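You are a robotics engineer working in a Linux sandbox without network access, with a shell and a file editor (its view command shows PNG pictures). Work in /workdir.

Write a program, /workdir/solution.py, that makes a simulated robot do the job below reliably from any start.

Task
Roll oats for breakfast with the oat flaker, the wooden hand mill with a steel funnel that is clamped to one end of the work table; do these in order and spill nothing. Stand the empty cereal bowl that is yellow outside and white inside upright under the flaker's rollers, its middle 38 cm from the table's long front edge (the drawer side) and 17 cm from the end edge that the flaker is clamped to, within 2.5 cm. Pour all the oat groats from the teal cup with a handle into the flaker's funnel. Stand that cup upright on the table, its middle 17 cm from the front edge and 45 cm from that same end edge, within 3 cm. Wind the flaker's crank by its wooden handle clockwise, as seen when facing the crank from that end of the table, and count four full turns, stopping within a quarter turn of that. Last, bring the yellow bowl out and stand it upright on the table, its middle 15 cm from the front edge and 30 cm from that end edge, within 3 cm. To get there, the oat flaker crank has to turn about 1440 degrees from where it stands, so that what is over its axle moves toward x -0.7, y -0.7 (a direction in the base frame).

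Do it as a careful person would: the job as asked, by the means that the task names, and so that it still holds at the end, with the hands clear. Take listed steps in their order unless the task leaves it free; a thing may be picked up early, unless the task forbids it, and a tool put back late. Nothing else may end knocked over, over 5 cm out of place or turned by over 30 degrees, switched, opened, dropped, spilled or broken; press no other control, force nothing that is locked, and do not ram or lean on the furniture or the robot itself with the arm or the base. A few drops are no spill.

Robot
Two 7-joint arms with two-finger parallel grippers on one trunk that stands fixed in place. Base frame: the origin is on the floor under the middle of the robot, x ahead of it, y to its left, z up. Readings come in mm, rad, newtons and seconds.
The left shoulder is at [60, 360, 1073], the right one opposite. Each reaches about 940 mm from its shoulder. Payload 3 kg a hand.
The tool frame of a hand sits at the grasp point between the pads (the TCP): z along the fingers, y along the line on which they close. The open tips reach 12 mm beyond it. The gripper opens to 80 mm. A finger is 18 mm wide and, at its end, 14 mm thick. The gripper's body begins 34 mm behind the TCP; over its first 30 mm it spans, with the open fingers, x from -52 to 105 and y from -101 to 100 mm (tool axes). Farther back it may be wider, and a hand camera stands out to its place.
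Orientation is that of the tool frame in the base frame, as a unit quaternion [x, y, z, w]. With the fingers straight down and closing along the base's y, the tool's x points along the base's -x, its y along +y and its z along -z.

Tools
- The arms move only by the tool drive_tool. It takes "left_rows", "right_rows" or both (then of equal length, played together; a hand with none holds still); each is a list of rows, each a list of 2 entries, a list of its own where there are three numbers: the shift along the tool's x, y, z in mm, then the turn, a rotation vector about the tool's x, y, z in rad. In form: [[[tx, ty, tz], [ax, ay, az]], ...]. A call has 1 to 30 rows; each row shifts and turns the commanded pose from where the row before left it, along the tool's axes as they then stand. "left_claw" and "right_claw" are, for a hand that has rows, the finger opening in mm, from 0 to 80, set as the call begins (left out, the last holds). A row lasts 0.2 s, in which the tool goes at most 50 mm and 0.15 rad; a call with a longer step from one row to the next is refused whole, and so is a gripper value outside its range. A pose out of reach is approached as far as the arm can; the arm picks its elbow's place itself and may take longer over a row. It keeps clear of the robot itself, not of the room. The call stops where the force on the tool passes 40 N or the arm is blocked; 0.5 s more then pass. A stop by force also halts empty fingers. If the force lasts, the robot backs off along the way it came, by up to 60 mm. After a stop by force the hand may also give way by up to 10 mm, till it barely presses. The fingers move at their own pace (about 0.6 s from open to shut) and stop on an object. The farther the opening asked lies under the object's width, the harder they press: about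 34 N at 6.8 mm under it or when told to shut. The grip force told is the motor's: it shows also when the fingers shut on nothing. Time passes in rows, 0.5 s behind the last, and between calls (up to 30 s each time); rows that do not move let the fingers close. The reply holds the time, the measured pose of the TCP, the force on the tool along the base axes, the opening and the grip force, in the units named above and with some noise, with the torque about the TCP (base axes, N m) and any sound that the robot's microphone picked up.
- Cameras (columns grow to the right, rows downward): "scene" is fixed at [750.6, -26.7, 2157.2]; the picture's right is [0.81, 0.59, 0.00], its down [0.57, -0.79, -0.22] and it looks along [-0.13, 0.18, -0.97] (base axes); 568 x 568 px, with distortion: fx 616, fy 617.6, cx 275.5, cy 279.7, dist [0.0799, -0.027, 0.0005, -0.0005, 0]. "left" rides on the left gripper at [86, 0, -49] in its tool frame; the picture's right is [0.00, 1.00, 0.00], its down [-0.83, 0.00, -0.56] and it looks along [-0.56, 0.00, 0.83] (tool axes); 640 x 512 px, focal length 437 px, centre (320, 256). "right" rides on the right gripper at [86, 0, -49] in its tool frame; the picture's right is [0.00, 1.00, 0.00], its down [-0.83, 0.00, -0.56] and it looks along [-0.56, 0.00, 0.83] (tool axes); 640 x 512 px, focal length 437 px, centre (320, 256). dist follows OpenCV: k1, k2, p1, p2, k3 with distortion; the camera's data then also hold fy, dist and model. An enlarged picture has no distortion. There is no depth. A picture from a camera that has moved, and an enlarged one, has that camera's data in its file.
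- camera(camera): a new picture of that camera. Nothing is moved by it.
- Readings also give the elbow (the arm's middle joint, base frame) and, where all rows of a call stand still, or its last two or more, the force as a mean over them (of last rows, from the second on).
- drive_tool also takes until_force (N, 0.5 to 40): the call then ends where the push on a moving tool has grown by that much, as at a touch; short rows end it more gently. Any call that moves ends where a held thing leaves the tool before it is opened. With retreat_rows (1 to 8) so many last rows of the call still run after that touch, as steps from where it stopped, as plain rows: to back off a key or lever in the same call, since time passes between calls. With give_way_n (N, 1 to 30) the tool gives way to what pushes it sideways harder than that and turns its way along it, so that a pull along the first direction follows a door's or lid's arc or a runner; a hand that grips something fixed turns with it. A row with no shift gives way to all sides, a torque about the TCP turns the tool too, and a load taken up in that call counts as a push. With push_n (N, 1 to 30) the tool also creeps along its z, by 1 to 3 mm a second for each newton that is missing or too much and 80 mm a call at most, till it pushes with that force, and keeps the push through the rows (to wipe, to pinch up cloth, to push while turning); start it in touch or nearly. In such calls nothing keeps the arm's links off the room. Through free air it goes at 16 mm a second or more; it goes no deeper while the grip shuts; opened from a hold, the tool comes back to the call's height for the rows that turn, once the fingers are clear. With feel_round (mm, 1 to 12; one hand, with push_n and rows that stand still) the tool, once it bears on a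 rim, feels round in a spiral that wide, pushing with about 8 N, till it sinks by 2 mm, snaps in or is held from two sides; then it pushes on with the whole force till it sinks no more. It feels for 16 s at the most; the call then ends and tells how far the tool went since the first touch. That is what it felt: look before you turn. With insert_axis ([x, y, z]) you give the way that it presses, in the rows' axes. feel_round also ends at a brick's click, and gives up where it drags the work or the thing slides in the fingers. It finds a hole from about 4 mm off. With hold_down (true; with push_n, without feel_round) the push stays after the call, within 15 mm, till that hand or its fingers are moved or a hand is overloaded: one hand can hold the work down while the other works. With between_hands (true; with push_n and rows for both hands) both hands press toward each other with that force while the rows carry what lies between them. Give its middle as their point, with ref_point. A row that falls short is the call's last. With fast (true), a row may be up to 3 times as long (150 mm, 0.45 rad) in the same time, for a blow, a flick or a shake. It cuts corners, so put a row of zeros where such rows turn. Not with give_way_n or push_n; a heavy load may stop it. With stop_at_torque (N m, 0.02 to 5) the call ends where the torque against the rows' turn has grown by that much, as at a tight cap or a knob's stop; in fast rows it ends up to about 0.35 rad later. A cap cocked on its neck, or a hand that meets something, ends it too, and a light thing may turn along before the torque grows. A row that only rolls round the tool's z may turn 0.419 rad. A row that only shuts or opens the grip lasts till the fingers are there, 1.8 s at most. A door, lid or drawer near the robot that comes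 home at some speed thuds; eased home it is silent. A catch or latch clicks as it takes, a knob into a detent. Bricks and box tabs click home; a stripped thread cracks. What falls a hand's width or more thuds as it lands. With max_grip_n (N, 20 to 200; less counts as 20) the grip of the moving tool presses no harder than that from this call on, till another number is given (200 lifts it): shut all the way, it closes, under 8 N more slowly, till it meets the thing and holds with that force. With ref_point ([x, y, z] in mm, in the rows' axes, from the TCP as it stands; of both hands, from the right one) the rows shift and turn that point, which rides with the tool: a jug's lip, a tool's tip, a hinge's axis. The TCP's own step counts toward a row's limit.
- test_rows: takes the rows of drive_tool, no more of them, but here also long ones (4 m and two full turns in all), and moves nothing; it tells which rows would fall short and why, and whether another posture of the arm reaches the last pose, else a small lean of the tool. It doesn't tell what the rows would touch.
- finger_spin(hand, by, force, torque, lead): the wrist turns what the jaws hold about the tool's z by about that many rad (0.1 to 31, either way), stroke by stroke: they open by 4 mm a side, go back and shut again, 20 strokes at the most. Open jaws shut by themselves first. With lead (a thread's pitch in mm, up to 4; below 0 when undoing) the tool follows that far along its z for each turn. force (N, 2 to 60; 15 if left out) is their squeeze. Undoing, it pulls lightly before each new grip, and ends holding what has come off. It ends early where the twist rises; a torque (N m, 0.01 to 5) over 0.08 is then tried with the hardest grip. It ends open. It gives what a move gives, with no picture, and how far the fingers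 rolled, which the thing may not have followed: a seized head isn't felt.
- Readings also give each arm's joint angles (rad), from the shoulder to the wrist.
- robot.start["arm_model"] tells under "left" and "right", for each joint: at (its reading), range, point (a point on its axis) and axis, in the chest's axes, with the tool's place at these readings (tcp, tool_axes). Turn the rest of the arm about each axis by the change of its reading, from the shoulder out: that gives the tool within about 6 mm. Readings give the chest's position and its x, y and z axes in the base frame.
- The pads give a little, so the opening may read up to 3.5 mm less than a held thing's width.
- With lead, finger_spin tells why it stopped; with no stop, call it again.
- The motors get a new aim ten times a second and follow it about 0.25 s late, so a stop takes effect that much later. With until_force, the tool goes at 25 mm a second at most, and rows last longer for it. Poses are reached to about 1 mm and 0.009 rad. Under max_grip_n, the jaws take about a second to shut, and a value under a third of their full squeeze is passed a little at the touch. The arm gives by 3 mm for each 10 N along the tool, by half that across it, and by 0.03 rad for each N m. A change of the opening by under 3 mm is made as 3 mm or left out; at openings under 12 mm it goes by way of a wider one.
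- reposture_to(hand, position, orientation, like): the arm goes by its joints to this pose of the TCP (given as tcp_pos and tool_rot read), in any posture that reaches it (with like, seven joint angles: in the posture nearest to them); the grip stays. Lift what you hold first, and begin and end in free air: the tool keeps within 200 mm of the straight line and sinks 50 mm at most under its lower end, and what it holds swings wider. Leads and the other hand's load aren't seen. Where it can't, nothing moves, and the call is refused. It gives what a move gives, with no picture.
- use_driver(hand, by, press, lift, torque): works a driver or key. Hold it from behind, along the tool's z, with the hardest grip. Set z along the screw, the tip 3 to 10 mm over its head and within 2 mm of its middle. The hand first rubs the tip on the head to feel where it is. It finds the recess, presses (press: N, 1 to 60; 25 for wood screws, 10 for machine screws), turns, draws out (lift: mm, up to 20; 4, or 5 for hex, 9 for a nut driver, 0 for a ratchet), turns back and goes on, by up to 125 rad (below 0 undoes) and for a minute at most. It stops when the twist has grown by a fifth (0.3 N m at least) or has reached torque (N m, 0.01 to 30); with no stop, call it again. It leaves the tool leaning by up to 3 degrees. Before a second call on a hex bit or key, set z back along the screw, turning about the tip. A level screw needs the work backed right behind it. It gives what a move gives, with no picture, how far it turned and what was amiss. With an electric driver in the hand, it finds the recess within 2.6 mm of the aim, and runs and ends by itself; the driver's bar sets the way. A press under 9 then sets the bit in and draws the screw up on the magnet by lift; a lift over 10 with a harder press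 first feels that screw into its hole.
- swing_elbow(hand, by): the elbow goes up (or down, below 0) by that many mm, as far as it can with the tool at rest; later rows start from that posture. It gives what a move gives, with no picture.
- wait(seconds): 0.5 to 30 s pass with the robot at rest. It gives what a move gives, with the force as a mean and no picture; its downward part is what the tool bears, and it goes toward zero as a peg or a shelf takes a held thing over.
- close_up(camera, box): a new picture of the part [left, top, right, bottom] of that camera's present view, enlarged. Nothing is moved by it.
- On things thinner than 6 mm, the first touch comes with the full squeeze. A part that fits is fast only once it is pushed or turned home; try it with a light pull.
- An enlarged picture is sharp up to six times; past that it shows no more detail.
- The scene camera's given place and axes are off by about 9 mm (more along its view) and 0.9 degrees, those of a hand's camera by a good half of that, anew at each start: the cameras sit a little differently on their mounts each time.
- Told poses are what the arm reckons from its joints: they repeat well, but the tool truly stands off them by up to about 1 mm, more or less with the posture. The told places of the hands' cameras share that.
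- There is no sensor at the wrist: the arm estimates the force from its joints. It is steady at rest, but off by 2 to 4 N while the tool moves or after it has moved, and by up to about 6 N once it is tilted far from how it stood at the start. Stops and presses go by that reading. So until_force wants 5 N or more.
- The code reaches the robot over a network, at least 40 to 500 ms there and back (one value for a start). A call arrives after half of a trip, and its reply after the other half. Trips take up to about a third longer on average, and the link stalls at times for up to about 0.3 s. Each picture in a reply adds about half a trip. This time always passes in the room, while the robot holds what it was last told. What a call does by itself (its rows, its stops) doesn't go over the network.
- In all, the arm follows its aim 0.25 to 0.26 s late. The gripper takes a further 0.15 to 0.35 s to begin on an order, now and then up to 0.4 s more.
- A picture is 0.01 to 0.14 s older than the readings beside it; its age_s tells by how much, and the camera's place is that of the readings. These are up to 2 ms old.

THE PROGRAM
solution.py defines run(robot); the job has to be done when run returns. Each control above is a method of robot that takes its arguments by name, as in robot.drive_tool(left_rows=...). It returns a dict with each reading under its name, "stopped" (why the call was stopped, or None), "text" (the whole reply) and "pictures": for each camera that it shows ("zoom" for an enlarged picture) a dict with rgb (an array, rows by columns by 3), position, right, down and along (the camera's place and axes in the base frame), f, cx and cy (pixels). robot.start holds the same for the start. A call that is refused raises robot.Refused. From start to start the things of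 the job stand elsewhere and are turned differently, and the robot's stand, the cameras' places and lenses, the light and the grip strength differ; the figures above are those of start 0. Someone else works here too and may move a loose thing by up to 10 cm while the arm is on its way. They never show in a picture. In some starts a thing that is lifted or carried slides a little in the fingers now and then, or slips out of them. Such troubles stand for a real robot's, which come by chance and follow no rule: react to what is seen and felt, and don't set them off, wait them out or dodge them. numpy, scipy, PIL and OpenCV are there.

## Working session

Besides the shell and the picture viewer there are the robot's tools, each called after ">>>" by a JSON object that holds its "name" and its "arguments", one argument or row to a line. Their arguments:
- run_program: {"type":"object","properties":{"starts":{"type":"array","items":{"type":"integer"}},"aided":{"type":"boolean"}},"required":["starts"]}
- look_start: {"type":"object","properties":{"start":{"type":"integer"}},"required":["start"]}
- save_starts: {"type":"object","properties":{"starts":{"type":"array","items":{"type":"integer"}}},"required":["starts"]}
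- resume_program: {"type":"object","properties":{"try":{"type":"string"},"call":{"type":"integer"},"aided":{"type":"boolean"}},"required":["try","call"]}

Start 0 reads:
time_s: 0.0
left_tcp_pos: [398.8, 275.8, 1450.3]
left_tool_rot: [0.002, 1.0, -0.001, 0.0]
left_wrist_force: [0.0, 0.0, 0.0]
left_torque: [0.0, 0.0, 0.0]
left_width: 80.0
left_grasp_force: 0.1
left_joint angles: [0.059, -0.363, 0.117, 1.419, 0.049, 2.082, 0.188]
left_elbow: [23.9, 353.1, 1396.8]
right_tcp_pos: [323.2, -89.4, 1449.9]
right_tool_rot: [-0.002, 1.0, -0.001, -0.001]
right_wrist_force: [0.0, 0.0, 0.0]
right_torque: [0.0, 0.0, 0.0]
right_width: 80.0
right_grasp_force: 0.1
right_joint angles: [0.613, -0.279, 0.131, 1.342, 0.042, 2.077, 0.756]
right_elbow: [47.1, -355.9, 1399.1]
chest position: [-0.1, -0.0, 1073.1]
chest axes: [[1.0, 0.0, 0.0], [0.0, 1.0, 0.0], [0.0, 0.0, 1.0]]
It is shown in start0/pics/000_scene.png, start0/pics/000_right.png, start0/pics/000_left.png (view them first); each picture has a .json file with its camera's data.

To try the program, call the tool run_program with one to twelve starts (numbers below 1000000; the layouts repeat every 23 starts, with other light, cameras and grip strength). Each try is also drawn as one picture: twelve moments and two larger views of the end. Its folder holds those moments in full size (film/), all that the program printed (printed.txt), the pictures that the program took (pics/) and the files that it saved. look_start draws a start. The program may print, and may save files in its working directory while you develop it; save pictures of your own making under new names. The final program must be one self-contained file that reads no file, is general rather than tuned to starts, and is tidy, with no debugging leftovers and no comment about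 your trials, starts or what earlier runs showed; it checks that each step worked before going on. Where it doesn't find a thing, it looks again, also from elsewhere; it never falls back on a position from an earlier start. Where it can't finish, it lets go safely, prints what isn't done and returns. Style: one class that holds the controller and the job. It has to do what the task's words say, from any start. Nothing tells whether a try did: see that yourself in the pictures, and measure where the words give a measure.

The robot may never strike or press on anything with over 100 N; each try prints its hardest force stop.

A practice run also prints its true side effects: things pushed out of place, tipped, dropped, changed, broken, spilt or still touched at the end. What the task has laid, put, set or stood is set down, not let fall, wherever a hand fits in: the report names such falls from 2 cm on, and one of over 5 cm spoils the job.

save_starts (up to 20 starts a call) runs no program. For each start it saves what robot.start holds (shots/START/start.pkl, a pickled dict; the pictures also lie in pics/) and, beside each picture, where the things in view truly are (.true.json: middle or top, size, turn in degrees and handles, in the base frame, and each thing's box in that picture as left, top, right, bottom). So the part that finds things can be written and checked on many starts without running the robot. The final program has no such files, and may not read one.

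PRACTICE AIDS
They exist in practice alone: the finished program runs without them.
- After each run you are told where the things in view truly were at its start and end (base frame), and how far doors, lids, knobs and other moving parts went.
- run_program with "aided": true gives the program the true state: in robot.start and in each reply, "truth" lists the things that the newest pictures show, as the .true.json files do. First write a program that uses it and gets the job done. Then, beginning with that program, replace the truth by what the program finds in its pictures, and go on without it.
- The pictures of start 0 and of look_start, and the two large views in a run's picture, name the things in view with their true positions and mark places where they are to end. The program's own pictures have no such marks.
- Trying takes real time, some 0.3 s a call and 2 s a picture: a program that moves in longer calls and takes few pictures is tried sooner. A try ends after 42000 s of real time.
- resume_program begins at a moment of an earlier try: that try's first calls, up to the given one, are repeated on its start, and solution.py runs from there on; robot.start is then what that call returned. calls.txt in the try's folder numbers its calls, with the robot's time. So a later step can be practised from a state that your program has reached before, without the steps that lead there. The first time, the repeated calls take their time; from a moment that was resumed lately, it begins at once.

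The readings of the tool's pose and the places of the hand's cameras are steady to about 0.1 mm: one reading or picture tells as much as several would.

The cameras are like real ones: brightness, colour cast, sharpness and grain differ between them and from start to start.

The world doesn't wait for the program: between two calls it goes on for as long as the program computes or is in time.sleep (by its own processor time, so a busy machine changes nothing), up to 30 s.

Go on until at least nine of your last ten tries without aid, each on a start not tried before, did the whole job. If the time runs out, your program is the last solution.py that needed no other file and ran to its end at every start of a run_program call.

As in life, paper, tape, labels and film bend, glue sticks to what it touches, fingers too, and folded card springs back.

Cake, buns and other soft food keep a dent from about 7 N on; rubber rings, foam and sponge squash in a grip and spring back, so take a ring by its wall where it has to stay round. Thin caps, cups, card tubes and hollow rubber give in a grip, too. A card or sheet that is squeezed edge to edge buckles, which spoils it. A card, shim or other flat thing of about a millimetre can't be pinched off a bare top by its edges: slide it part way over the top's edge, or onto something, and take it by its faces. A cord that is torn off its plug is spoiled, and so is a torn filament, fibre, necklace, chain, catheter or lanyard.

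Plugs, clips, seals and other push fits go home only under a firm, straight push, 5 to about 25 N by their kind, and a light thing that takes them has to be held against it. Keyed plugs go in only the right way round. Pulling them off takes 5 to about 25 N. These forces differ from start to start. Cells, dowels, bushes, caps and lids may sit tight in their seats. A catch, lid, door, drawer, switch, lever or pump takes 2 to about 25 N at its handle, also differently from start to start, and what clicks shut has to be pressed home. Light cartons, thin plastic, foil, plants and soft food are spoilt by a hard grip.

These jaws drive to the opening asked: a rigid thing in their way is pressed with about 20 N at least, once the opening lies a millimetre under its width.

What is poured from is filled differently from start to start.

```bash
cd /workdir; ls -laR . | head -50; cat start0/pics/*.json; nproc; free -g; python3 -V; pip list 2>/dev/null
```

```text
.:
total 16
drwxr-xr-x  4 agent agent 4096 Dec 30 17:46 .
drwxr-xr-x 22 root  root  4096 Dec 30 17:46 ..
drwxr-xr-x  2 agent agent 4096 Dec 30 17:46 pics
drwxr-xr-x  3 agent agent 4096 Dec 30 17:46 start0

./pics:
total 8
drwxr-xr-x 2 agent agent 4096 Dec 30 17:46 .
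drwxr-xr-x 4 agent agent 4096 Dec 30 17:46 ..

./start0:
total 12
drwxr-xr-x 3 agent agent 4096 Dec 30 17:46 .
drwxr-xr-x 4 agent agent 4096 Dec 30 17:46 ..
drwxr-xr-x 2 agent agent 4096 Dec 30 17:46 pics

./start0/pics:
total 1720
drwxr-xr-x 2 agent agent   4096 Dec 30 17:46 .
drwxr-xr-x 3 agent agent   4096 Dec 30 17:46 ..
-rw-r--r-- 1 agent agent    192 Jan  1  1970 000_left.json
-rw-r--r-- 1 agent agent 613084 Jan  1  1970 000_left.png
-rw-r--r-- 1 agent agent    194 Jan  1  1970 000_right.json
-rw-r--r-- 1 agent agent 629186 Jan  1  1970 000_right.png
-rw-r--r-- 1 agent agent    271 Jan  1  1970 000_scene.json
-rw-r--r-- 1 agent agent 491811 Jan  1  1970 000_scene.png
{"position": [311.1, 276.2, 1499.1], "right": [0.0038, 1.0, -0.002], "down": [0.8259, -0.002, 0.5637], "along": [0.5637, -0.0039, -0.826], "f": 436.8, "cx": 320.0, "cy": 256.0, "age_s": 0.109}{"position": [236.8, -88.9, 1499.4], "right": [-0.0024, 1.0, -0.0014], "down": [0.8274, 0.0027, 0.5616], "along": [0.5616, 0.0002, -0.8274], "f": 436.8, "cx": 320.0, "cy": 256.0, "age_s": 0.096}{"position": [750.6, -26.7, 2157.2], "right": [0.8086, 0.5883, 0.0], "down": [0.5733, -0.788, -0.2243], "along": [-0.132, 0.1814, -0.9745], "f": 616.0, "cx": 275.5, "cy": 279.7, "fy": 617.6, "dist": [0.0799, -0.027, 0.0005, -0.0005, 0], "model": "radial", "age_s": 0.113}2
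               total        used        free      shared  buff/cache   available
Mem:               3           0           3           0           0           3
Swap:              0           0           0
Python 3.13.15
```

View /workdir/start0/pics/000_scene.png

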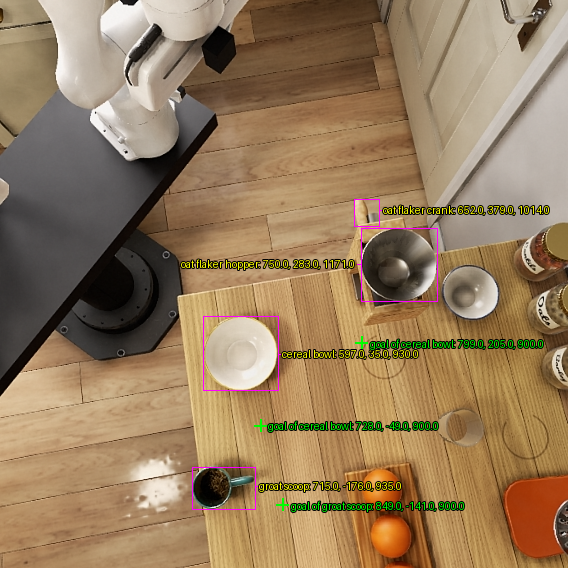

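View /workdir/start0/pics/000_right.png

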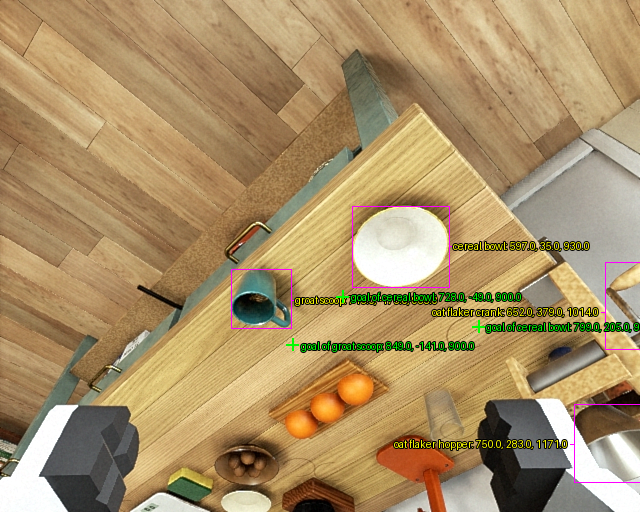

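View /workdir/start0/pics/000_left.png

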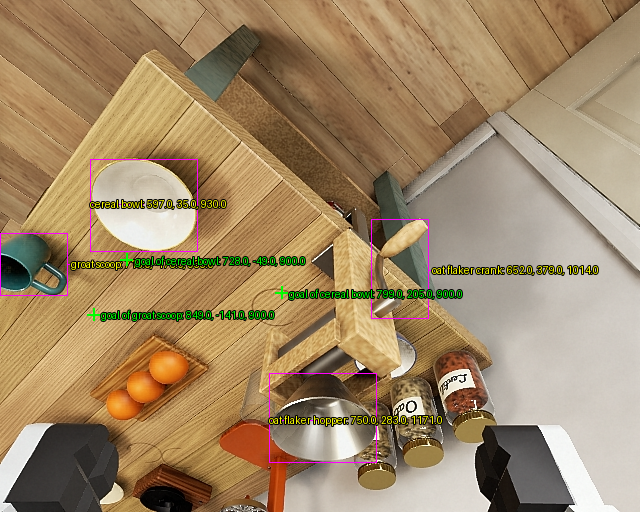

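>>> {"name": "save_starts", "arguments": {
  "starts": [0,1,2,3,4,5,6,7,8,9,10,11,12,13,14,15,16,17,18,19]
}}

```text
shots/0: start.pkl, pics/000_scene.true.json, pics/000_right.true.json, pics/000_left.true.json
shots/1: start.pkl, pics/000_scene.true.json, pics/000_right.true.json, pics/000_left.true.json
shots/2: start.pkl, pics/000_scene.true.json, pics/000_right.true.json, pics/000_left.true.json
shots/3: start.pkl, pics/000_scene.true.json, pics/000_right.true.json, pics/000_left.true.json
shots/4: start.pkl, pics/000_scene.true.json, pics/000_right.true.json, pics/000_left.true.json
shots/5: start.pkl, pics/000_scene.true.json, pics/000_right.true.json, pics/000_left.true.json
shots/6: start.pkl, pics/000_scene.true.json, pics/000_right.true.json, pics/000_left.true.json
shots/7: start.pkl, pics/000_scene.true.json, pics/000_right.true.json, pics/000_left.true.json
shots/8: start.pkl, pics/000_scene.true.json, pics/000_right.true.json, pics/000_left.true.json
shots/9: start.pkl, pics/000_scene.true.json, pics/000_right.true.json, pics/000_left.true.json
shots/10: start.pkl, pics/000_scene.true.json, pics/000_right.true.json, pics/000_left.true.json
shots/11: start.pkl, pics/000_scene.true.json, pics/000_right.true.json, pics/000_left.true.json
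shots/12: start.pkl, pics/000_scene.true.json, pics/000_right.true.json, pics/000_left.true.json
shots/13: start.pkl, pics/000_scene.true.json, pics/000_right.true.json, pics/000_left.true.json
shots/14: start.pkl, pics/000_scene.true.json, pics/000_right.true.json, pics/000_left.true.json
shots/15: start.pkl, pics/000_scene.true.json, pics/000_right.true.json, pics/000_left.true.json
shots/16: start.pkl, pics/000_scene.true.json, pics/000_right.true.json, pics/000_left.true.json
shots/17: start.pkl, pics/000_scene.true.json, pics/000_right.true.json, pics/000_left.true.json
shots/18: start.pkl, pics/000_scene.true.json, pics/000_right.true.json, pics/000_left.true.json
shots/19: start.pkl, pics/000_scene.true.json, pics/000_right.true.json, pics/000_left.true.json
```

```bash
cd /workdir; python3 -c "
import numpy, scipy, cv2, PIL; print(numpy.__version__, scipy.__version__, cv2.__version__, PIL.__version__)
import pkgutil; print([m.name for m in pkgutil.iter_modules() if 'site-packages' in str(m.module_finder)])"
```

```text
2.3.5 1.16.1 4.12.0 12.3.0
['OpenGL', 'PIL', 'absl', 'etils', 'fsspec', 'glfw', 'importlib_resources', 'mujoco', 'numpy', 'scipy', 'typing_extensions', 'zipp']
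```

>>> {"name": "save_starts", "arguments": {
  "starts": [20,21,22,23,24,25,26,27,28,29,30,31,32,33,34,35,36,37,38,39]
}}

```text
shots/20: start.pkl, pics/000_scene.true.json, pics/000_right.true.json, pics/000_left.true.json
shots/21: start.pkl, pics/000_scene.true.json, pics/000_right.true.json, pics/000_left.true.json
shots/22: start.pkl, pics/000_scene.true.json, pics/000_right.true.json, pics/000_left.true.json
shots/23: start.pkl, pics/000_scene.true.json, pics/000_right.true.json, pics/000_left.true.json
shots/24: start.pkl, pics/000_scene.true.json, pics/000_right.true.json, pics/000_left.true.json
shots/25: start.pkl, pics/000_scene.true.json, pics/000_right.true.json, pics/000_left.true.json
shots/26: start.pkl, pics/000_scene.true.json, pics/000_right.true.json, pics/000_left.true.json
shots/27: start.pkl, pics/000_scene.true.json, pics/000_right.true.json, pics/000_left.true.json
shots/28: start.pkl, pics/000_scene.true.json, pics/000_right.true.json, pics/000_left.true.json
shots/29: start.pkl, pics/000_scene.true.json, pics/000_right.true.json, pics/000_left.true.json
shots/30: start.pkl, pics/000_scene.true.json, pics/000_right.true.json, pics/000_left.true.json
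shots/31: start.pkl, pics/000_scene.true.json, pics/000_right.true.json, pics/000_left.true.json
shots/32: start.pkl, pics/000_scene.true.json, pics/000_right.true.json, pics/000_left.true.json
shots/33: start.pkl, pics/000_scene.true.json, pics/000_right.true.json, pics/000_left.true.json
shots/34: start.pkl, pics/000_scene.true.json, pics/000_right.true.json, pics/000_left.true.json
shots/35: start.pkl, pics/000_scene.true.json, pics/000_right.true.json, pics/000_left.true.json
shots/36: start.pkl, pics/000_scene.true.json, pics/000_right.true.json, pics/000_left.true.json
shots/37: start.pkl, pics/000_scene.true.json, pics/000_right.true.json, pics/000_left.true.json
shots/38: start.pkl, pics/000_scene.true.json, pics/000_right.true.json, pics/000_left.true.json
shots/39: start.pkl, pics/000_scene.true.json, pics/000_right.true.json, pics/000_left.true.json
```

```bash
cd /workdir; ls shots/0 shots/0/pics; for f in shots/0/pics/*.true.json; do echo $f; cat $f; echo; done; python3 -c "
import pickle
d=pickle.load(open('shots/0/start.pkl','rb'))
for k,v in d.items():
    if k=='pictures':
        for c,p in v.items(): print(c,{a:(b.shape if hasattr(b,'shape') and b.ndim>1 else b) for a,b in p.items()})
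    else: print(k,':',v)
"
```

```text
shots/0:
pics
start.pkl

shots/0/pics:
000_left.json
000_left.png
000_left.true.json
000_right.json
000_right.png
000_right.true.json
000_scene.json
000_scene.png
000_scene.true.json
shots/0/pics/000_left.true.json
{"time_s": 0.0, "things": [{"name": "cereal bowl", "centre": [597.0, 35.0, 930.0], "size": [144.0, 137.0, 59.0], "yaw": 152.0, "tilt": 0, "foot_top_z": [900.0, 959.0], "box": [90, 159, 197, 251]}, {"name": "work table", "top": [1365.0, -332.0, 900.0], "size": [1800.0, 740.0], "yaw": -45.0}, {"name": "groat scoop", "centre": [715.0, -176.0, 935.0], "size": [115.0, 68.0, 70.0], "yaw": -135.0, "tilt": 0, "foot_top_z": [900.0, 970.0], "box": [0, 233, 67, 295]}, {"name": "oat flaker hopper", "centre": [750.0, 283.0, 1171.0], "size": [120.0, 114.0, 61.0], "yaw": -135.0, "tilt": 0, "foot_top_z": [1140.0, 1202.0], "box": [269, 373, 376, 462]}, {"name": "oat flaker crank", "centre": [652.0, 379.0, 1014.0], "handles": [[636.0, 397.0, 975.0]], "moves": "turns", "axis": [0.71, -0.71, 0.0], "pivot": [668.0, 365.0, 1075.0], "now": 0.0, "shut_open": [0.0, 360.0], "box": [371, 219, 428, 318]}]}
shots/0/pics/000_right.true.json
{"time_s": 0.0, "things": [{"name": "cereal bowl", "centre": [597.0, 35.0, 930.0], "size": [144.0, 137.0, 59.0], "yaw": 152.0, "tilt": 0, "foot_top_z": [900.0, 959.0], "box": [352, 206, 449, 287]}, {"name": "work table", "top": [1365.0, -332.0, 900.0], "size": [1800.0, 740.0], "yaw": -45.0}, {"name": "groat scoop", "centre": [715.0, -176.0, 935.0], "size": [115.0, 68.0, 70.0], "yaw": -135.0, "tilt": 0, "foot_top_z": [900.0, 970.0], "box": [231, 269, 291, 328]}, {"name": "oat flaker hopper", "centre": [750.0, 283.0, 1171.0], "size": [120.0, 114.0, 61.0], "yaw": -135.0, "tilt": 0, "foot_top_z": [1140.0, 1202.0], "box":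 [574, 404, 640, 482]}, {"name": "oat flaker crank", "centre": [652.0, 379.0, 1014.0], "handles": [[636.0, 397.0, 975.0]], "moves": "turns", "axis": [0.71, -0.71, 0.0], "pivot": [668.0, 365.0, 1075.0], "now": 0.0, "shut_open": [0.0, 360.0], "box": [605, 262, 640, 349]}]}
shots/0/pics/000_scene.true.json
{"time_s": 0.0, "things": [{"name": "cereal bowl", "centre": [597.0, 35.0, 930.0], "size": [144.0, 137.0, 59.0], "yaw": 152.0, "tilt": 0, "foot_top_z": [900.0, 959.0], "box": [203, 316, 278, 390]}, {"name": "work table", "top": [1365.0, -332.0, 900.0], "size": [1800.0, 740.0], "yaw": -45.0}, {"name": "groat scoop", "centre": [715.0, -176.0, 935.0], "size": [115.0, 68.0, 70.0], "yaw": -135.0, "tilt": 0, "foot_top_z": [900.0, 970.0], "box": [192, 467, 255, 509]}, {"name": "oat flaker hopper", "centre": [750.0, 283.0, 1171.0], "size": [120.0, 114.0, 61.0], "yaw": -135.0, "tilt": 0, "foot_top_z": [1140.0, 1202.0], "box": [361, 228, 437, 301]}, {"name": "oat flaker crank", "centre": [652.0, 379.0, 1014.0], "handles": [[636.0, 397.0, 975.0]], "moves": "turns", "axis": [0.71, -0.71, 0.0], "pivot": [668.0, 365.0, 1075.0], "now": 0.0, "shut_open": [0.0, 360.0], "box": [354, 199, 379, 226]}]}
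stopped : None
text : time_s: 0.0
left_tcp_pos: [398.8, 275.8, 1450.3]
left_tool_rot: [0.002, 1.0, -0.001, 0.0]
left_wrist_force: [0.0, 0.0, 0.0]
left_torque: [0.0, 0.0, 0.0]
left_width: 80.0
left_grasp_force: 0.1
left_joint angles: [0.059, -0.363, 0.117, 1.419, 0.049, 2.082, 0.188]
left_elbow: [23.9, 353.1, 1396.8]
right_tcp_pos: [323.2, -89.4, 1449.9]
right_tool_rot: [-0.002, 1.0, -0.001, -0.001]
right_wrist_force: [0.0, 0.0, 0.0]
right_torque: [0.0, 0.0, 0.0]
right_width: 80.0
right_grasp_force: 0.1
right_joint angles: [0.613, -0.279, 0.131, 1.342, 0.042, 2.077, 0.756]
right_elbow: [47.1, -355.9, 1399.1]
chest position: [-0.1, -0.0, 1073.1]
chest axes: [[1.0, 0.0, 0.0], [0.0, 1.0, 0.0], [0.0, 0.0, 1.0]]
time_s : 0.0
left_tcp_pos : [398.8, 275.8, 1450.3]
left_tool_rot : [0.002, 1.0, -0.001, 0.0]
left_wrist_force : [0.0, 0.0, 0.0]
left_torque : [0.0, 0.0, 0.0]
left_width : 80.0
left_grasp_force : 0.1
left_joint angles : [0.059, -0.363, 0.117, 1.419, 0.049, 2.082, 0.188]
left_elbow : [23.9, 353.1, 1396.8]
right_tcp_pos : [323.2, -89.4, 1449.9]
right_tool_rot : [-0.002, 1.0, -0.001, -0.001]
right_wrist_force : [0.0, 0.0, 0.0]
right_torque : [0.0, 0.0, 0.0]
right_width : 80.0
right_grasp_force : 0.1
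right_joint angles : [0.613, -0.279, 0.131, 1.342, 0.042, 2.077, 0.756]
right_elbow : [47.1, -355.9, 1399.1]
chest position : [-0.1, -0.0, 1073.1]
chest axes : [[1.0, 0.0, 0.0], [0.0, 1.0, 0.0], [0.0, 0.0, 1.0]]
scene {'position': array([ 750.6,  -26.7, 2157.2]), 'right': array([0.8086, 0.5883, 0.    ]), 'down': array([ 0.5733, -0.788 , -0.2243]), 'along': array([-0.132 ,  0.1814, -0.9745]), 'f': 616.0, 'cx': 275.5, 'cy': 279.7, 'fy': 617.6, 'dist': array([ 0.0799, -0.027 ,  0.0005, -0.0005,  0.    ]), 'model': 'radial', 'age_s': 0.113, 'rgb': (568, 568, 3)}
right {'position': array([ 236.8,  -88.9, 1499.4]), 'right': array([-0.0024,  1.    , -0.0014]), 'down': array([0.8274, 0.0027, 0.5616]), 'along': array([ 5.616e-01,  2.000e-04, -8.274e-01]), 'f': 436.8, 'cx': 320.0, 'cy': 256.0, 'age_s': 0.096, 'rgb': (512, 640, 3)}
left {'position': array([ 311.1,  276.2, 1499.1]), 'right': array([ 0.0038,  1.    , -0.002 ]), 'down': array([ 0.8259, -0.002 ,  0.5637]), 'along': array([ 0.5637, -0.0039, -0.826 ]), 'f': 436.8, 'cx': 320.0, 'cy': 256.0, 'age_s': 0.109, 'rgb': (512, 640, 3)}
arm_model : {'left': {'at': [0.05934, -0.3632, 0.11641, 1.41948, 0.04887, 2.08165, 0.18867], 'range': [[-2.86234, 2.86234], [-1.72788, 1.72788], [-2.86234, 2.86234], [0.10472, 3.03687], [-2.86234, 2.86234], [-0.57596, 3.12414], [-3.64774, 2.07694]], 'point': [[60.0, 360.0, 0.0], [60.0, 360.0, 0.0], [-52.1, 366.6, 295.4], [23.8, 352.6, 324.5], [312.2, 292.7, 584.4], [312.2, 292.7, 584.4], [398.6, 275.8, 477.4]], 'axis': [[0.0, 0.0, -1.0], [0.0592, 0.9982, 0.0], [0.3546, -0.021, -0.9348], [0.1672, 0.9851, 0.0412], [-0.856, 0.1658, -0.4896], [0.1909, 0.9816, -0.0013], [-0.0005, 0.0014, 1.0]], 'slides': [False, False, False, False, False, False, False], 'tcp': [398.7, 275.6, 377.4], 'tool_axes': [[-1.0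, 0.0033, -0.0005], [0.0033, 1.0, -0.0014], [0.0005, -0.0014, -1.0]]}, 'right': {'at': [0.61279, -0.27908, 0.1309, 1.34268, 0.04189, 2.07747, 0.75625], 'range': [[-2.86234, 2.86234], [-1.72788, 1.72788], [-2.86234, 2.86234], [0.10472, 3.03687], [-2.86234, 2.86234], [-0.57596, 3.12414], [-3.64774, 2.07694]], 'point': [[60.0, -360.0, 0.0], [60.0, -360.0, 0.0], [-11.2, -410.1, 303.8], [46.9, -356.0, 326.3], [259.6, -149.8, 584.1], [259.6, -149.8, 584.1], [323.3, -89.3, 476.9]], 'axis': [[0.0, 0.0, 1.0], [-0.5751, 0.8181, 0.0], [-0.2254, -0.1584, 0.9613], [-0.6729, 0.7389, -0.036], [0.6353, 0.6022, 0.4835], [-0.6882, 0.7256, 0.0007], [-0.0019, -0.0009, -1.0]], 'slides': [False, False, False, False, False, False, False], 'tcp': [323.1, -89.4, 376.9], 'tool_axes': [[-1.0, -0.0028, 0.0019], [-0.0028, 1.0, -0.0009], [-0.0019, -0.0009, -1.0]]}}
```

```bash
cd /workdir; python3 - <<'E'
import json,glob,pickle,numpy as np
for s in range(40):
    T={}
    for c in ['scene','left','right']:
        for t in json.load(open(f'shots/{s}/pics/000_{c}.true.json'))['things']:
            T.setdefault(t['name'],t)
    tb=T['work table']
    a=np.radians(tb['yaw']); u=np.array([np.cos(a),np.sin(a)]); v=np.array([-u[1],u[0]])
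    c=np.array(tb['top'][:2])-900*u-370*v
    f=lambda p:np.round([(np.array(p[:2])-c)@u,(np.array(p[:2])-c)@v]).astype(int).tolist()
    d=pickle.load(open(f'shots/{s}/start.pkl','rb'))
    out=f"{s:2d} corner {np.round(c)} z {tb['top'][2]} yaw {tb['yaw']} "
    for n in ['cereal bowl','groat scoop','oat flaker hopper']:
        t=T.get(n)
        if t: out+=f"| {n[:5]} {f(t['centre'])} y{t['yaw']-tb['yaw']:.0f} {t['size']} "
    t=T.get('oat flaker crank')
    if t: out+=f"| piv {f(t['pivot'])} {t['pivot'][2]} h {f(t['handles'][0])} {t['handles'][0][2]}"
    print(out, [k for k in T if k not in ['cereal bowl','groat scoop','oat flaker hopper','oat flaker crank','work table']])
E
python3 - <<'E'
from PIL import Image
for cam,(w,h) in {'scene':(400,400),'left':(400,320),'right':(400,320)}.items():
  for k in range(2):
    W=Image.new('RGB',(w*4,h*3))
    for i in range(12):
        s=k*12+i
        W.paste(Image.open(f'/workdir/shots/{s}/pics/000_{cam}.png').resize((w,h)),((i%4)*w,(i//4)*h))
    W.save(f'/tmp/m_{cam}{k}.png')
E
```

```text
 0 corner [467.  43.] z 900.0 yaw -45.0 | cerea [97, 86] y197 [144.0, 137.0, 59.0] | groat [330, 21] y-90 [115.0, 68.0, 70.0] | oat f [30, 370] y-90 [120.0, 114.0, 61.0] | piv [-86, 370] 1075.0 h [-131, 370] 975.0 []
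 1 corner [290. -63.] z 900.0 yaw -45.0 | cerea [108, 79] y87 [144.0, 137.0, 59.0] | groat [235, 92] y-90 [115.0, 68.0, 70.0] | oat f [30, 370] y-90 [120.0, 114.0, 61.0] | piv [-86, 370] 1075.0 h [-131, 370] 975.0 []
 2 corner [361. -63.] z 900.0 yaw -45.0 | cerea [35, 149] y160 [144.0, 137.0, 59.0] | groat [430, 13] y-90 [115.0, 68.0, 70.0] | oat f [30, 369] y-90 [120.0, 114.0, 61.0] | piv [-86, 369] 1075.0 h [-131, 370] 975.0 []
 3 corner [ 290. -134.] z 900.0 yaw -45.0 | cerea [26, 151] y-81 [144.0, 137.0, 59.0] | groat [191, 67] y-90 [115.0, 68.0, 70.0] | oat f [30, 370] y-90 [120.0, 114.0, 61.0] | piv [-86, 370] 1075.0 h [-131, 370] 975.0 []
 4 corner [ 502. -134.] z 900.0 yaw -45.0 | cerea [93, 159] y177 [144.0, 137.0, 59.0] | groat [401, 84] y-90 [115.0, 68.0, 70.0] | oat f [30, 370] y-90 [120.0, 114.0, 61.0] | piv [-86, 370] 1075.0 h [-131, 370] 975.0 []
 5 corner [ 290. -134.] z 900.0 yaw -45.0 | cerea [153, 165] y21 [144.0, 137.0, 59.0] | groat [412, 147] y-90 [115.0, 68.0, 70.0] | oat f [30, 370] y-90 [120.0, 114.0, 61.0] | piv [-86, 370] 1075.0 h [-131, 370] 975.0 []
 6 corner [ 431. -134.] z 900.0 yaw -45.0 | cerea [150, 133] y0 [144.0, 137.0, 59.0] | groat [357, 113] y-90 [115.0, 68.0, 70.0] | oat f [30, 370] y-90 [120.0, 114.0, 61.0] | piv [-86, 370] 1075.0 h [-131, 370] 975.0 []
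 7 corner [290. -63.] z 900.0 yaw -45.0 | cerea [213, 134] y176 [144.0, 137.0, 59.0] | groat [528, 152] y-90 [115.0, 68.0, 70.0] | oat f [30, 370] y-90 [120.0, 114.0, 61.0] | piv [-86, 370] 1075.0 h [-131, 370] 975.0 []
 8 corner [290. -63.] z 900.0 yaw -45.0 | cerea [82, 120] y-15 [144.0, 137.0, 59.0] | groat [257, 161] y-90 [115.0, 68.0, 70.0] | oat f [30, 370] y-90 [120.0, 114.0, 61.0] | piv [-86, 370] 1075.0 h [-131, 370] 975.0 []
 9 corner [290. -63.] z 900.0 yaw -45.0 | cerea [33, 90] y-90 [144.0, 137.0, 59.0] | groat [215, 205] y-90 [115.0, 68.0, 70.0] | oat f [30, 370] y-90 [120.0, 114.0, 61.0] | piv [-86, 370] 1075.0 h [-131, 370] 975.0 []
10 corner [ 502. -134.] z 900.0 yaw -45.0 | cerea [83, 69] y-13 [144.0, 137.0, 59.0] | groat [493, 149] y-90 [115.0, 68.0, 70.0] | oat f [30, 370] y-90 [120.0, 114.0, 61.0] | piv [-86, 370] 1075.0 h [-131, 370] 975.0 []
11 corner [ 361. -134.] z 900.0 yaw -45.0 | cerea [67, 137] y71 [144.0, 137.0, 59.0] | groat [295, 256] y-90 [115.0, 68.0, 70.0] | oat f [30, 369] y-90 [120.0, 114.0, 61.0] | piv [-86, 369] 1075.0 h [-131, 370] 975.0 []
12 corner [431. -63.] z 900.0 yaw -45.0 | cerea [103, 82] y91 [144.0, 137.0, 59.0] | groat [324, 17] y-90 [115.0, 68.0, 70.0] | oat f [30, 370] y-90 [120.0, 114.0, 61.0] | piv [-86, 370] 1075.0 h [-131, 370] 975.0 []
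13 corner [290. -63.] z 900.0 yaw -45.0 | cerea [175, 125] y189 [144.0, 137.0, 59.0] | groat [536, 48] y-90 [115.0, 68.0, 70.0] | oat f [30, 370] y-90 [120.0, 114.0, 61.0] | piv [-86, 370] 1075.0 h [-131, 370] 975.0 []
14 corner [431.  78.] z 900.0 yaw -45.0 | cerea [136, 180] y198 [144.0, 137.0, 59.0] | groat [300, 214] y-90 [115.0, 68.0, 70.0] | oat f [30, 370] y-90 [120.0, 114.0, 61.0] | piv [-86, 370] 1075.0 h [-131, 370] 975.0 []
15 corner [ 219. -134.] z 900.0 yaw -45.0 | cerea [29, 138] y76 [144.0, 137.0, 59.0] | groat [257, 266] y-90 [115.0, 68.0, 70.0] | oat f [30, 370] y-90 [120.0, 114.0, 61.0] | piv [-86, 370] 1075.0 h [-131, 370] 975.0 []
16 corner [361.   7.] z 900.0 yaw -45.0 | cerea [142, 165] y195 [144.0, 137.0, 59.0] | groat [443, 86] y-90 [115.0, 68.0, 70.0] | oat f [30, 369] y-90 [120.0, 114.0, 61.0] | piv [-87, 370] 1075.0 h [-131, 370] 975.0 []
17 corner [290. -63.] z 900.0 yaw -45.0 | cerea [198, 108] y176 [144.0, 137.0, 59.0] | groat [346, 108] y-90 [115.0, 68.0, 70.0] | oat f [30, 370] y-90 [120.0, 114.0, 61.0] | piv [-86, 370] 1075.0 h [-131, 370] 975.0 []
18 corner [431.   7.] z 900.0 yaw -45.0 | cerea [93, 72] y-14 [144.0, 137.0, 59.0] | groat [390, 13] y-90 [115.0, 68.0, 70.0] | oat f [30, 370] y-90 [120.0, 114.0, 61.0] | piv [-86, 371] 1075.0 h [-131, 370] 975.0 []
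19 corner [431. -63.] z 900.0 yaw -45.0 | cerea [124, 98] y-82 [144.0, 137.0, 59.0] | groat [469, 132] y-90 [115.0, 68.0, 70.0] | oat f [30, 370] y-90 [120.0, 114.0, 61.0] | piv [-86, 370] 1075.0 h [-131, 370] 975.0 []
20 corner [431.   7.] z 900.0 yaw -45.0 | cerea [173, 82] y184 [144.0, 137.0, 59.0] | groat [485, 86] y-90 [115.0, 68.0, 70.0] | oat f [30, 370] y-90 [120.0, 114.0, 61.0] | piv [-86, 371] 1075.0 h [-131, 370] 975.0 []
21 corner [361. -63.] z 900.0 yaw -45.0 | cerea [107, 135] y173 [144.0, 137.0, 59.0] | groat [475, 161] y-90 [115.0, 68.0, 70.0] | oat f [30, 369] y-90 [120.0, 114.0, 61.0] | piv [-86, 369] 1075.0 h [-131, 370] 975.0 []
22 corner [ 361. -134.] z 900.0 yaw -45.0 | cerea [188, 129] y-86 [144.0, 137.0, 59.0] | groat [242, 282] y-90 [115.0, 68.0, 70.0] | oat f [30, 369] y-90 [120.0, 114.0, 61.0] | piv [-86, 369] 1075.0 h [-131, 370] 975.0 []
23 corner [467.  43.] z 900.0 yaw -45.0 | cerea [97, 86] y197 [144.0, 137.0, 59.0] | groat [330, 21] y-90 [115.0, 68.0, 70.0] | oat f [30, 369] y-90 [120.0, 114.0, 61.0] | piv [-86, 369] 1075.0 h [-131, 370] 975.0 []
24 corner [290. -63.] z 900.0 yaw -45.0 | cerea [108, 79] y87 [144.0, 137.0, 59.0] | groat [235, 92] y-90 [115.0, 68.0, 70.0] | oat f [30, 370] y-90 [120.0, 114.0, 61.0] | piv [-86, 370] 1075.0 h [-131, 370] 975.0 []
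25 corner [361. -63.] z 900.0 yaw -45.0 | cerea [35, 149] y160 [144.0, 137.0, 59.0] | groat [430, 13] y-90 [115.0, 68.0, 70.0] | oat f [30, 369] y-90 [120.0, 114.0, 61.0] | piv [-86, 369] 1075.0 h [-131, 370] 975.0 []
26 corner [ 290. -134.] z 900.0 yaw -45.0 | cerea [26, 151] y-81 [144.0, 137.0, 59.0] | groat [191, 67] y-90 [115.0, 68.0, 70.0] | oat f [30, 370] y-90 [120.0, 114.0, 61.0] | piv [-86, 370] 1075.0 h [-131, 370] 975.0 []
27 corner [ 502. -134.] z 900.0 yaw -45.0 | cerea [93, 159] y177 [144.0, 137.0, 59.0] | groat [401, 84] y-90 [115.0, 68.0, 70.0] | oat f [30, 370] y-90 [120.0, 114.0, 61.0] | piv [-86, 370] 1075.0 h [-131, 370] 975.0 []
28 corner [ 290. -134.] z 900.0 yaw -45.0 | cerea [153, 165] y21 [144.0, 137.0, 59.0] | groat [412, 147] y-90 [115.0, 68.0, 70.0] | oat f [30, 370] y-90 [120.0, 114.0, 61.0] | piv [-86, 370] 1075.0 h [-131, 370] 975.0 []
29 corner [ 431. -134.] z 900.0 yaw -45.0 | cerea [150, 133] y0 [144.0, 137.0, 59.0] | groat [357, 113] y-90 [115.0, 68.0, 70.0] | oat f [30, 370] y-90 [120.0, 114.0, 61.0] | piv [-86, 370] 1075.0 h [-131, 370] 975.0 []
30 corner [290. -63.] z 900.0 yaw -45.0 | cerea [213, 134] y176 [144.0, 137.0, 59.0] | groat [528, 152] y-90 [115.0, 68.0, 70.0] | oat f [30, 370] y-90 [120.0, 114.0, 61.0] | piv [-86, 370] 1075.0 h [-131, 370] 975.0 []
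31 corner [290. -63.] z 900.0 yaw -45.0 | cerea [82, 120] y-15 [144.0, 137.0, 59.0] | groat [257, 161] y-90 [115.0, 68.0, 70.0] | oat f [30, 370] y-90 [120.0, 114.0, 61.0] | piv [-86, 370] 1075.0 h [-131, 370] 975.0 []
32 corner [290. -63.] z 900.0 yaw -45.0 | cerea [33, 90] y-90 [144.0, 137.0, 59.0] | groat [215, 205] y-90 [115.0, 68.0, 70.0] | oat f [30, 370] y-90 [120.0, 114.0, 61.0] | piv [-86, 370] 1075.0 h [-131, 370] 975.0 []
33 corner [ 502. -134.] z 900.0 yaw -45.0 | cerea [83, 69] y-13 [144.0, 137.0, 59.0] | groat [493, 149] y-90 [115.0, 68.0, 70.0] | oat f [30, 370] y-90 [120.0, 114.0, 61.0] | piv [-86, 370] 1075.0 h [-131, 370] 975.0 []
34 corner [ 361. -134.] z 900.0 yaw -45.0 | cerea [67, 137] y71 [144.0, 137.0, 59.0] | groat [295, 256] y-90 [115.0, 68.0, 70.0] | oat f [30, 369] y-90 [120.0, 114.0, 61.0] | piv [-86, 369] 1075.0 h [-131, 370] 975.0 []
35 corner [431. -63.] z 900.0 yaw -45.0 | cerea [103, 82] y91 [144.0, 137.0, 59.0] | groat [324, 17] y-90 [115.0, 68.0, 70.0] | oat f [30, 370] y-90 [120.0, 114.0, 61.0] | piv [-86, 370] 1075.0 h [-131, 370] 975.0 []
36 corner [290. -63.] z 900.0 yaw -45.0 | cerea [175, 125] y189 [144.0, 137.0, 59.0] | groat [536, 48] y-90 [115.0, 68.0, 70.0] | oat f [30, 370] y-90 [120.0, 114.0, 61.0] | piv [-86, 370] 1075.0 h [-131, 370] 975.0 []
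37 corner [431.  78.] z 900.0 yaw -45.0 | cerea [136, 180] y198 [144.0, 137.0, 59.0] | groat [300, 214] y-90 [115.0, 68.0, 70.0] | oat f [30, 370] y-90 [120.0, 114.0, 61.0] | piv [-86, 370] 1075.0 h [-131, 370] 975.0 []
38 corner [ 219. -134.] z 900.0 yaw -45.0 | cerea [29, 138] y76 [144.0, 137.0, 59.0] | groat [257, 266] y-90 [115.0, 68.0, 70.0] | oat f [30, 370] y-90 [120.0, 114.0, 61.0] | piv [-86, 370] 1075.0 h [-131, 370] 975.0 []
39 corner [361.   7.] z 900.0 yaw -45.0 | cerea [142, 165] y195 [144.0, 137.0, 59.0] | groat [443, 86] y-90 [115.0, 68.0, 70.0] | oat f [30, 369] y-90 [120.0, 114.0, 61.0] | piv [-87, 370] 1075.0 h [-131, 370] 975.0 []
```

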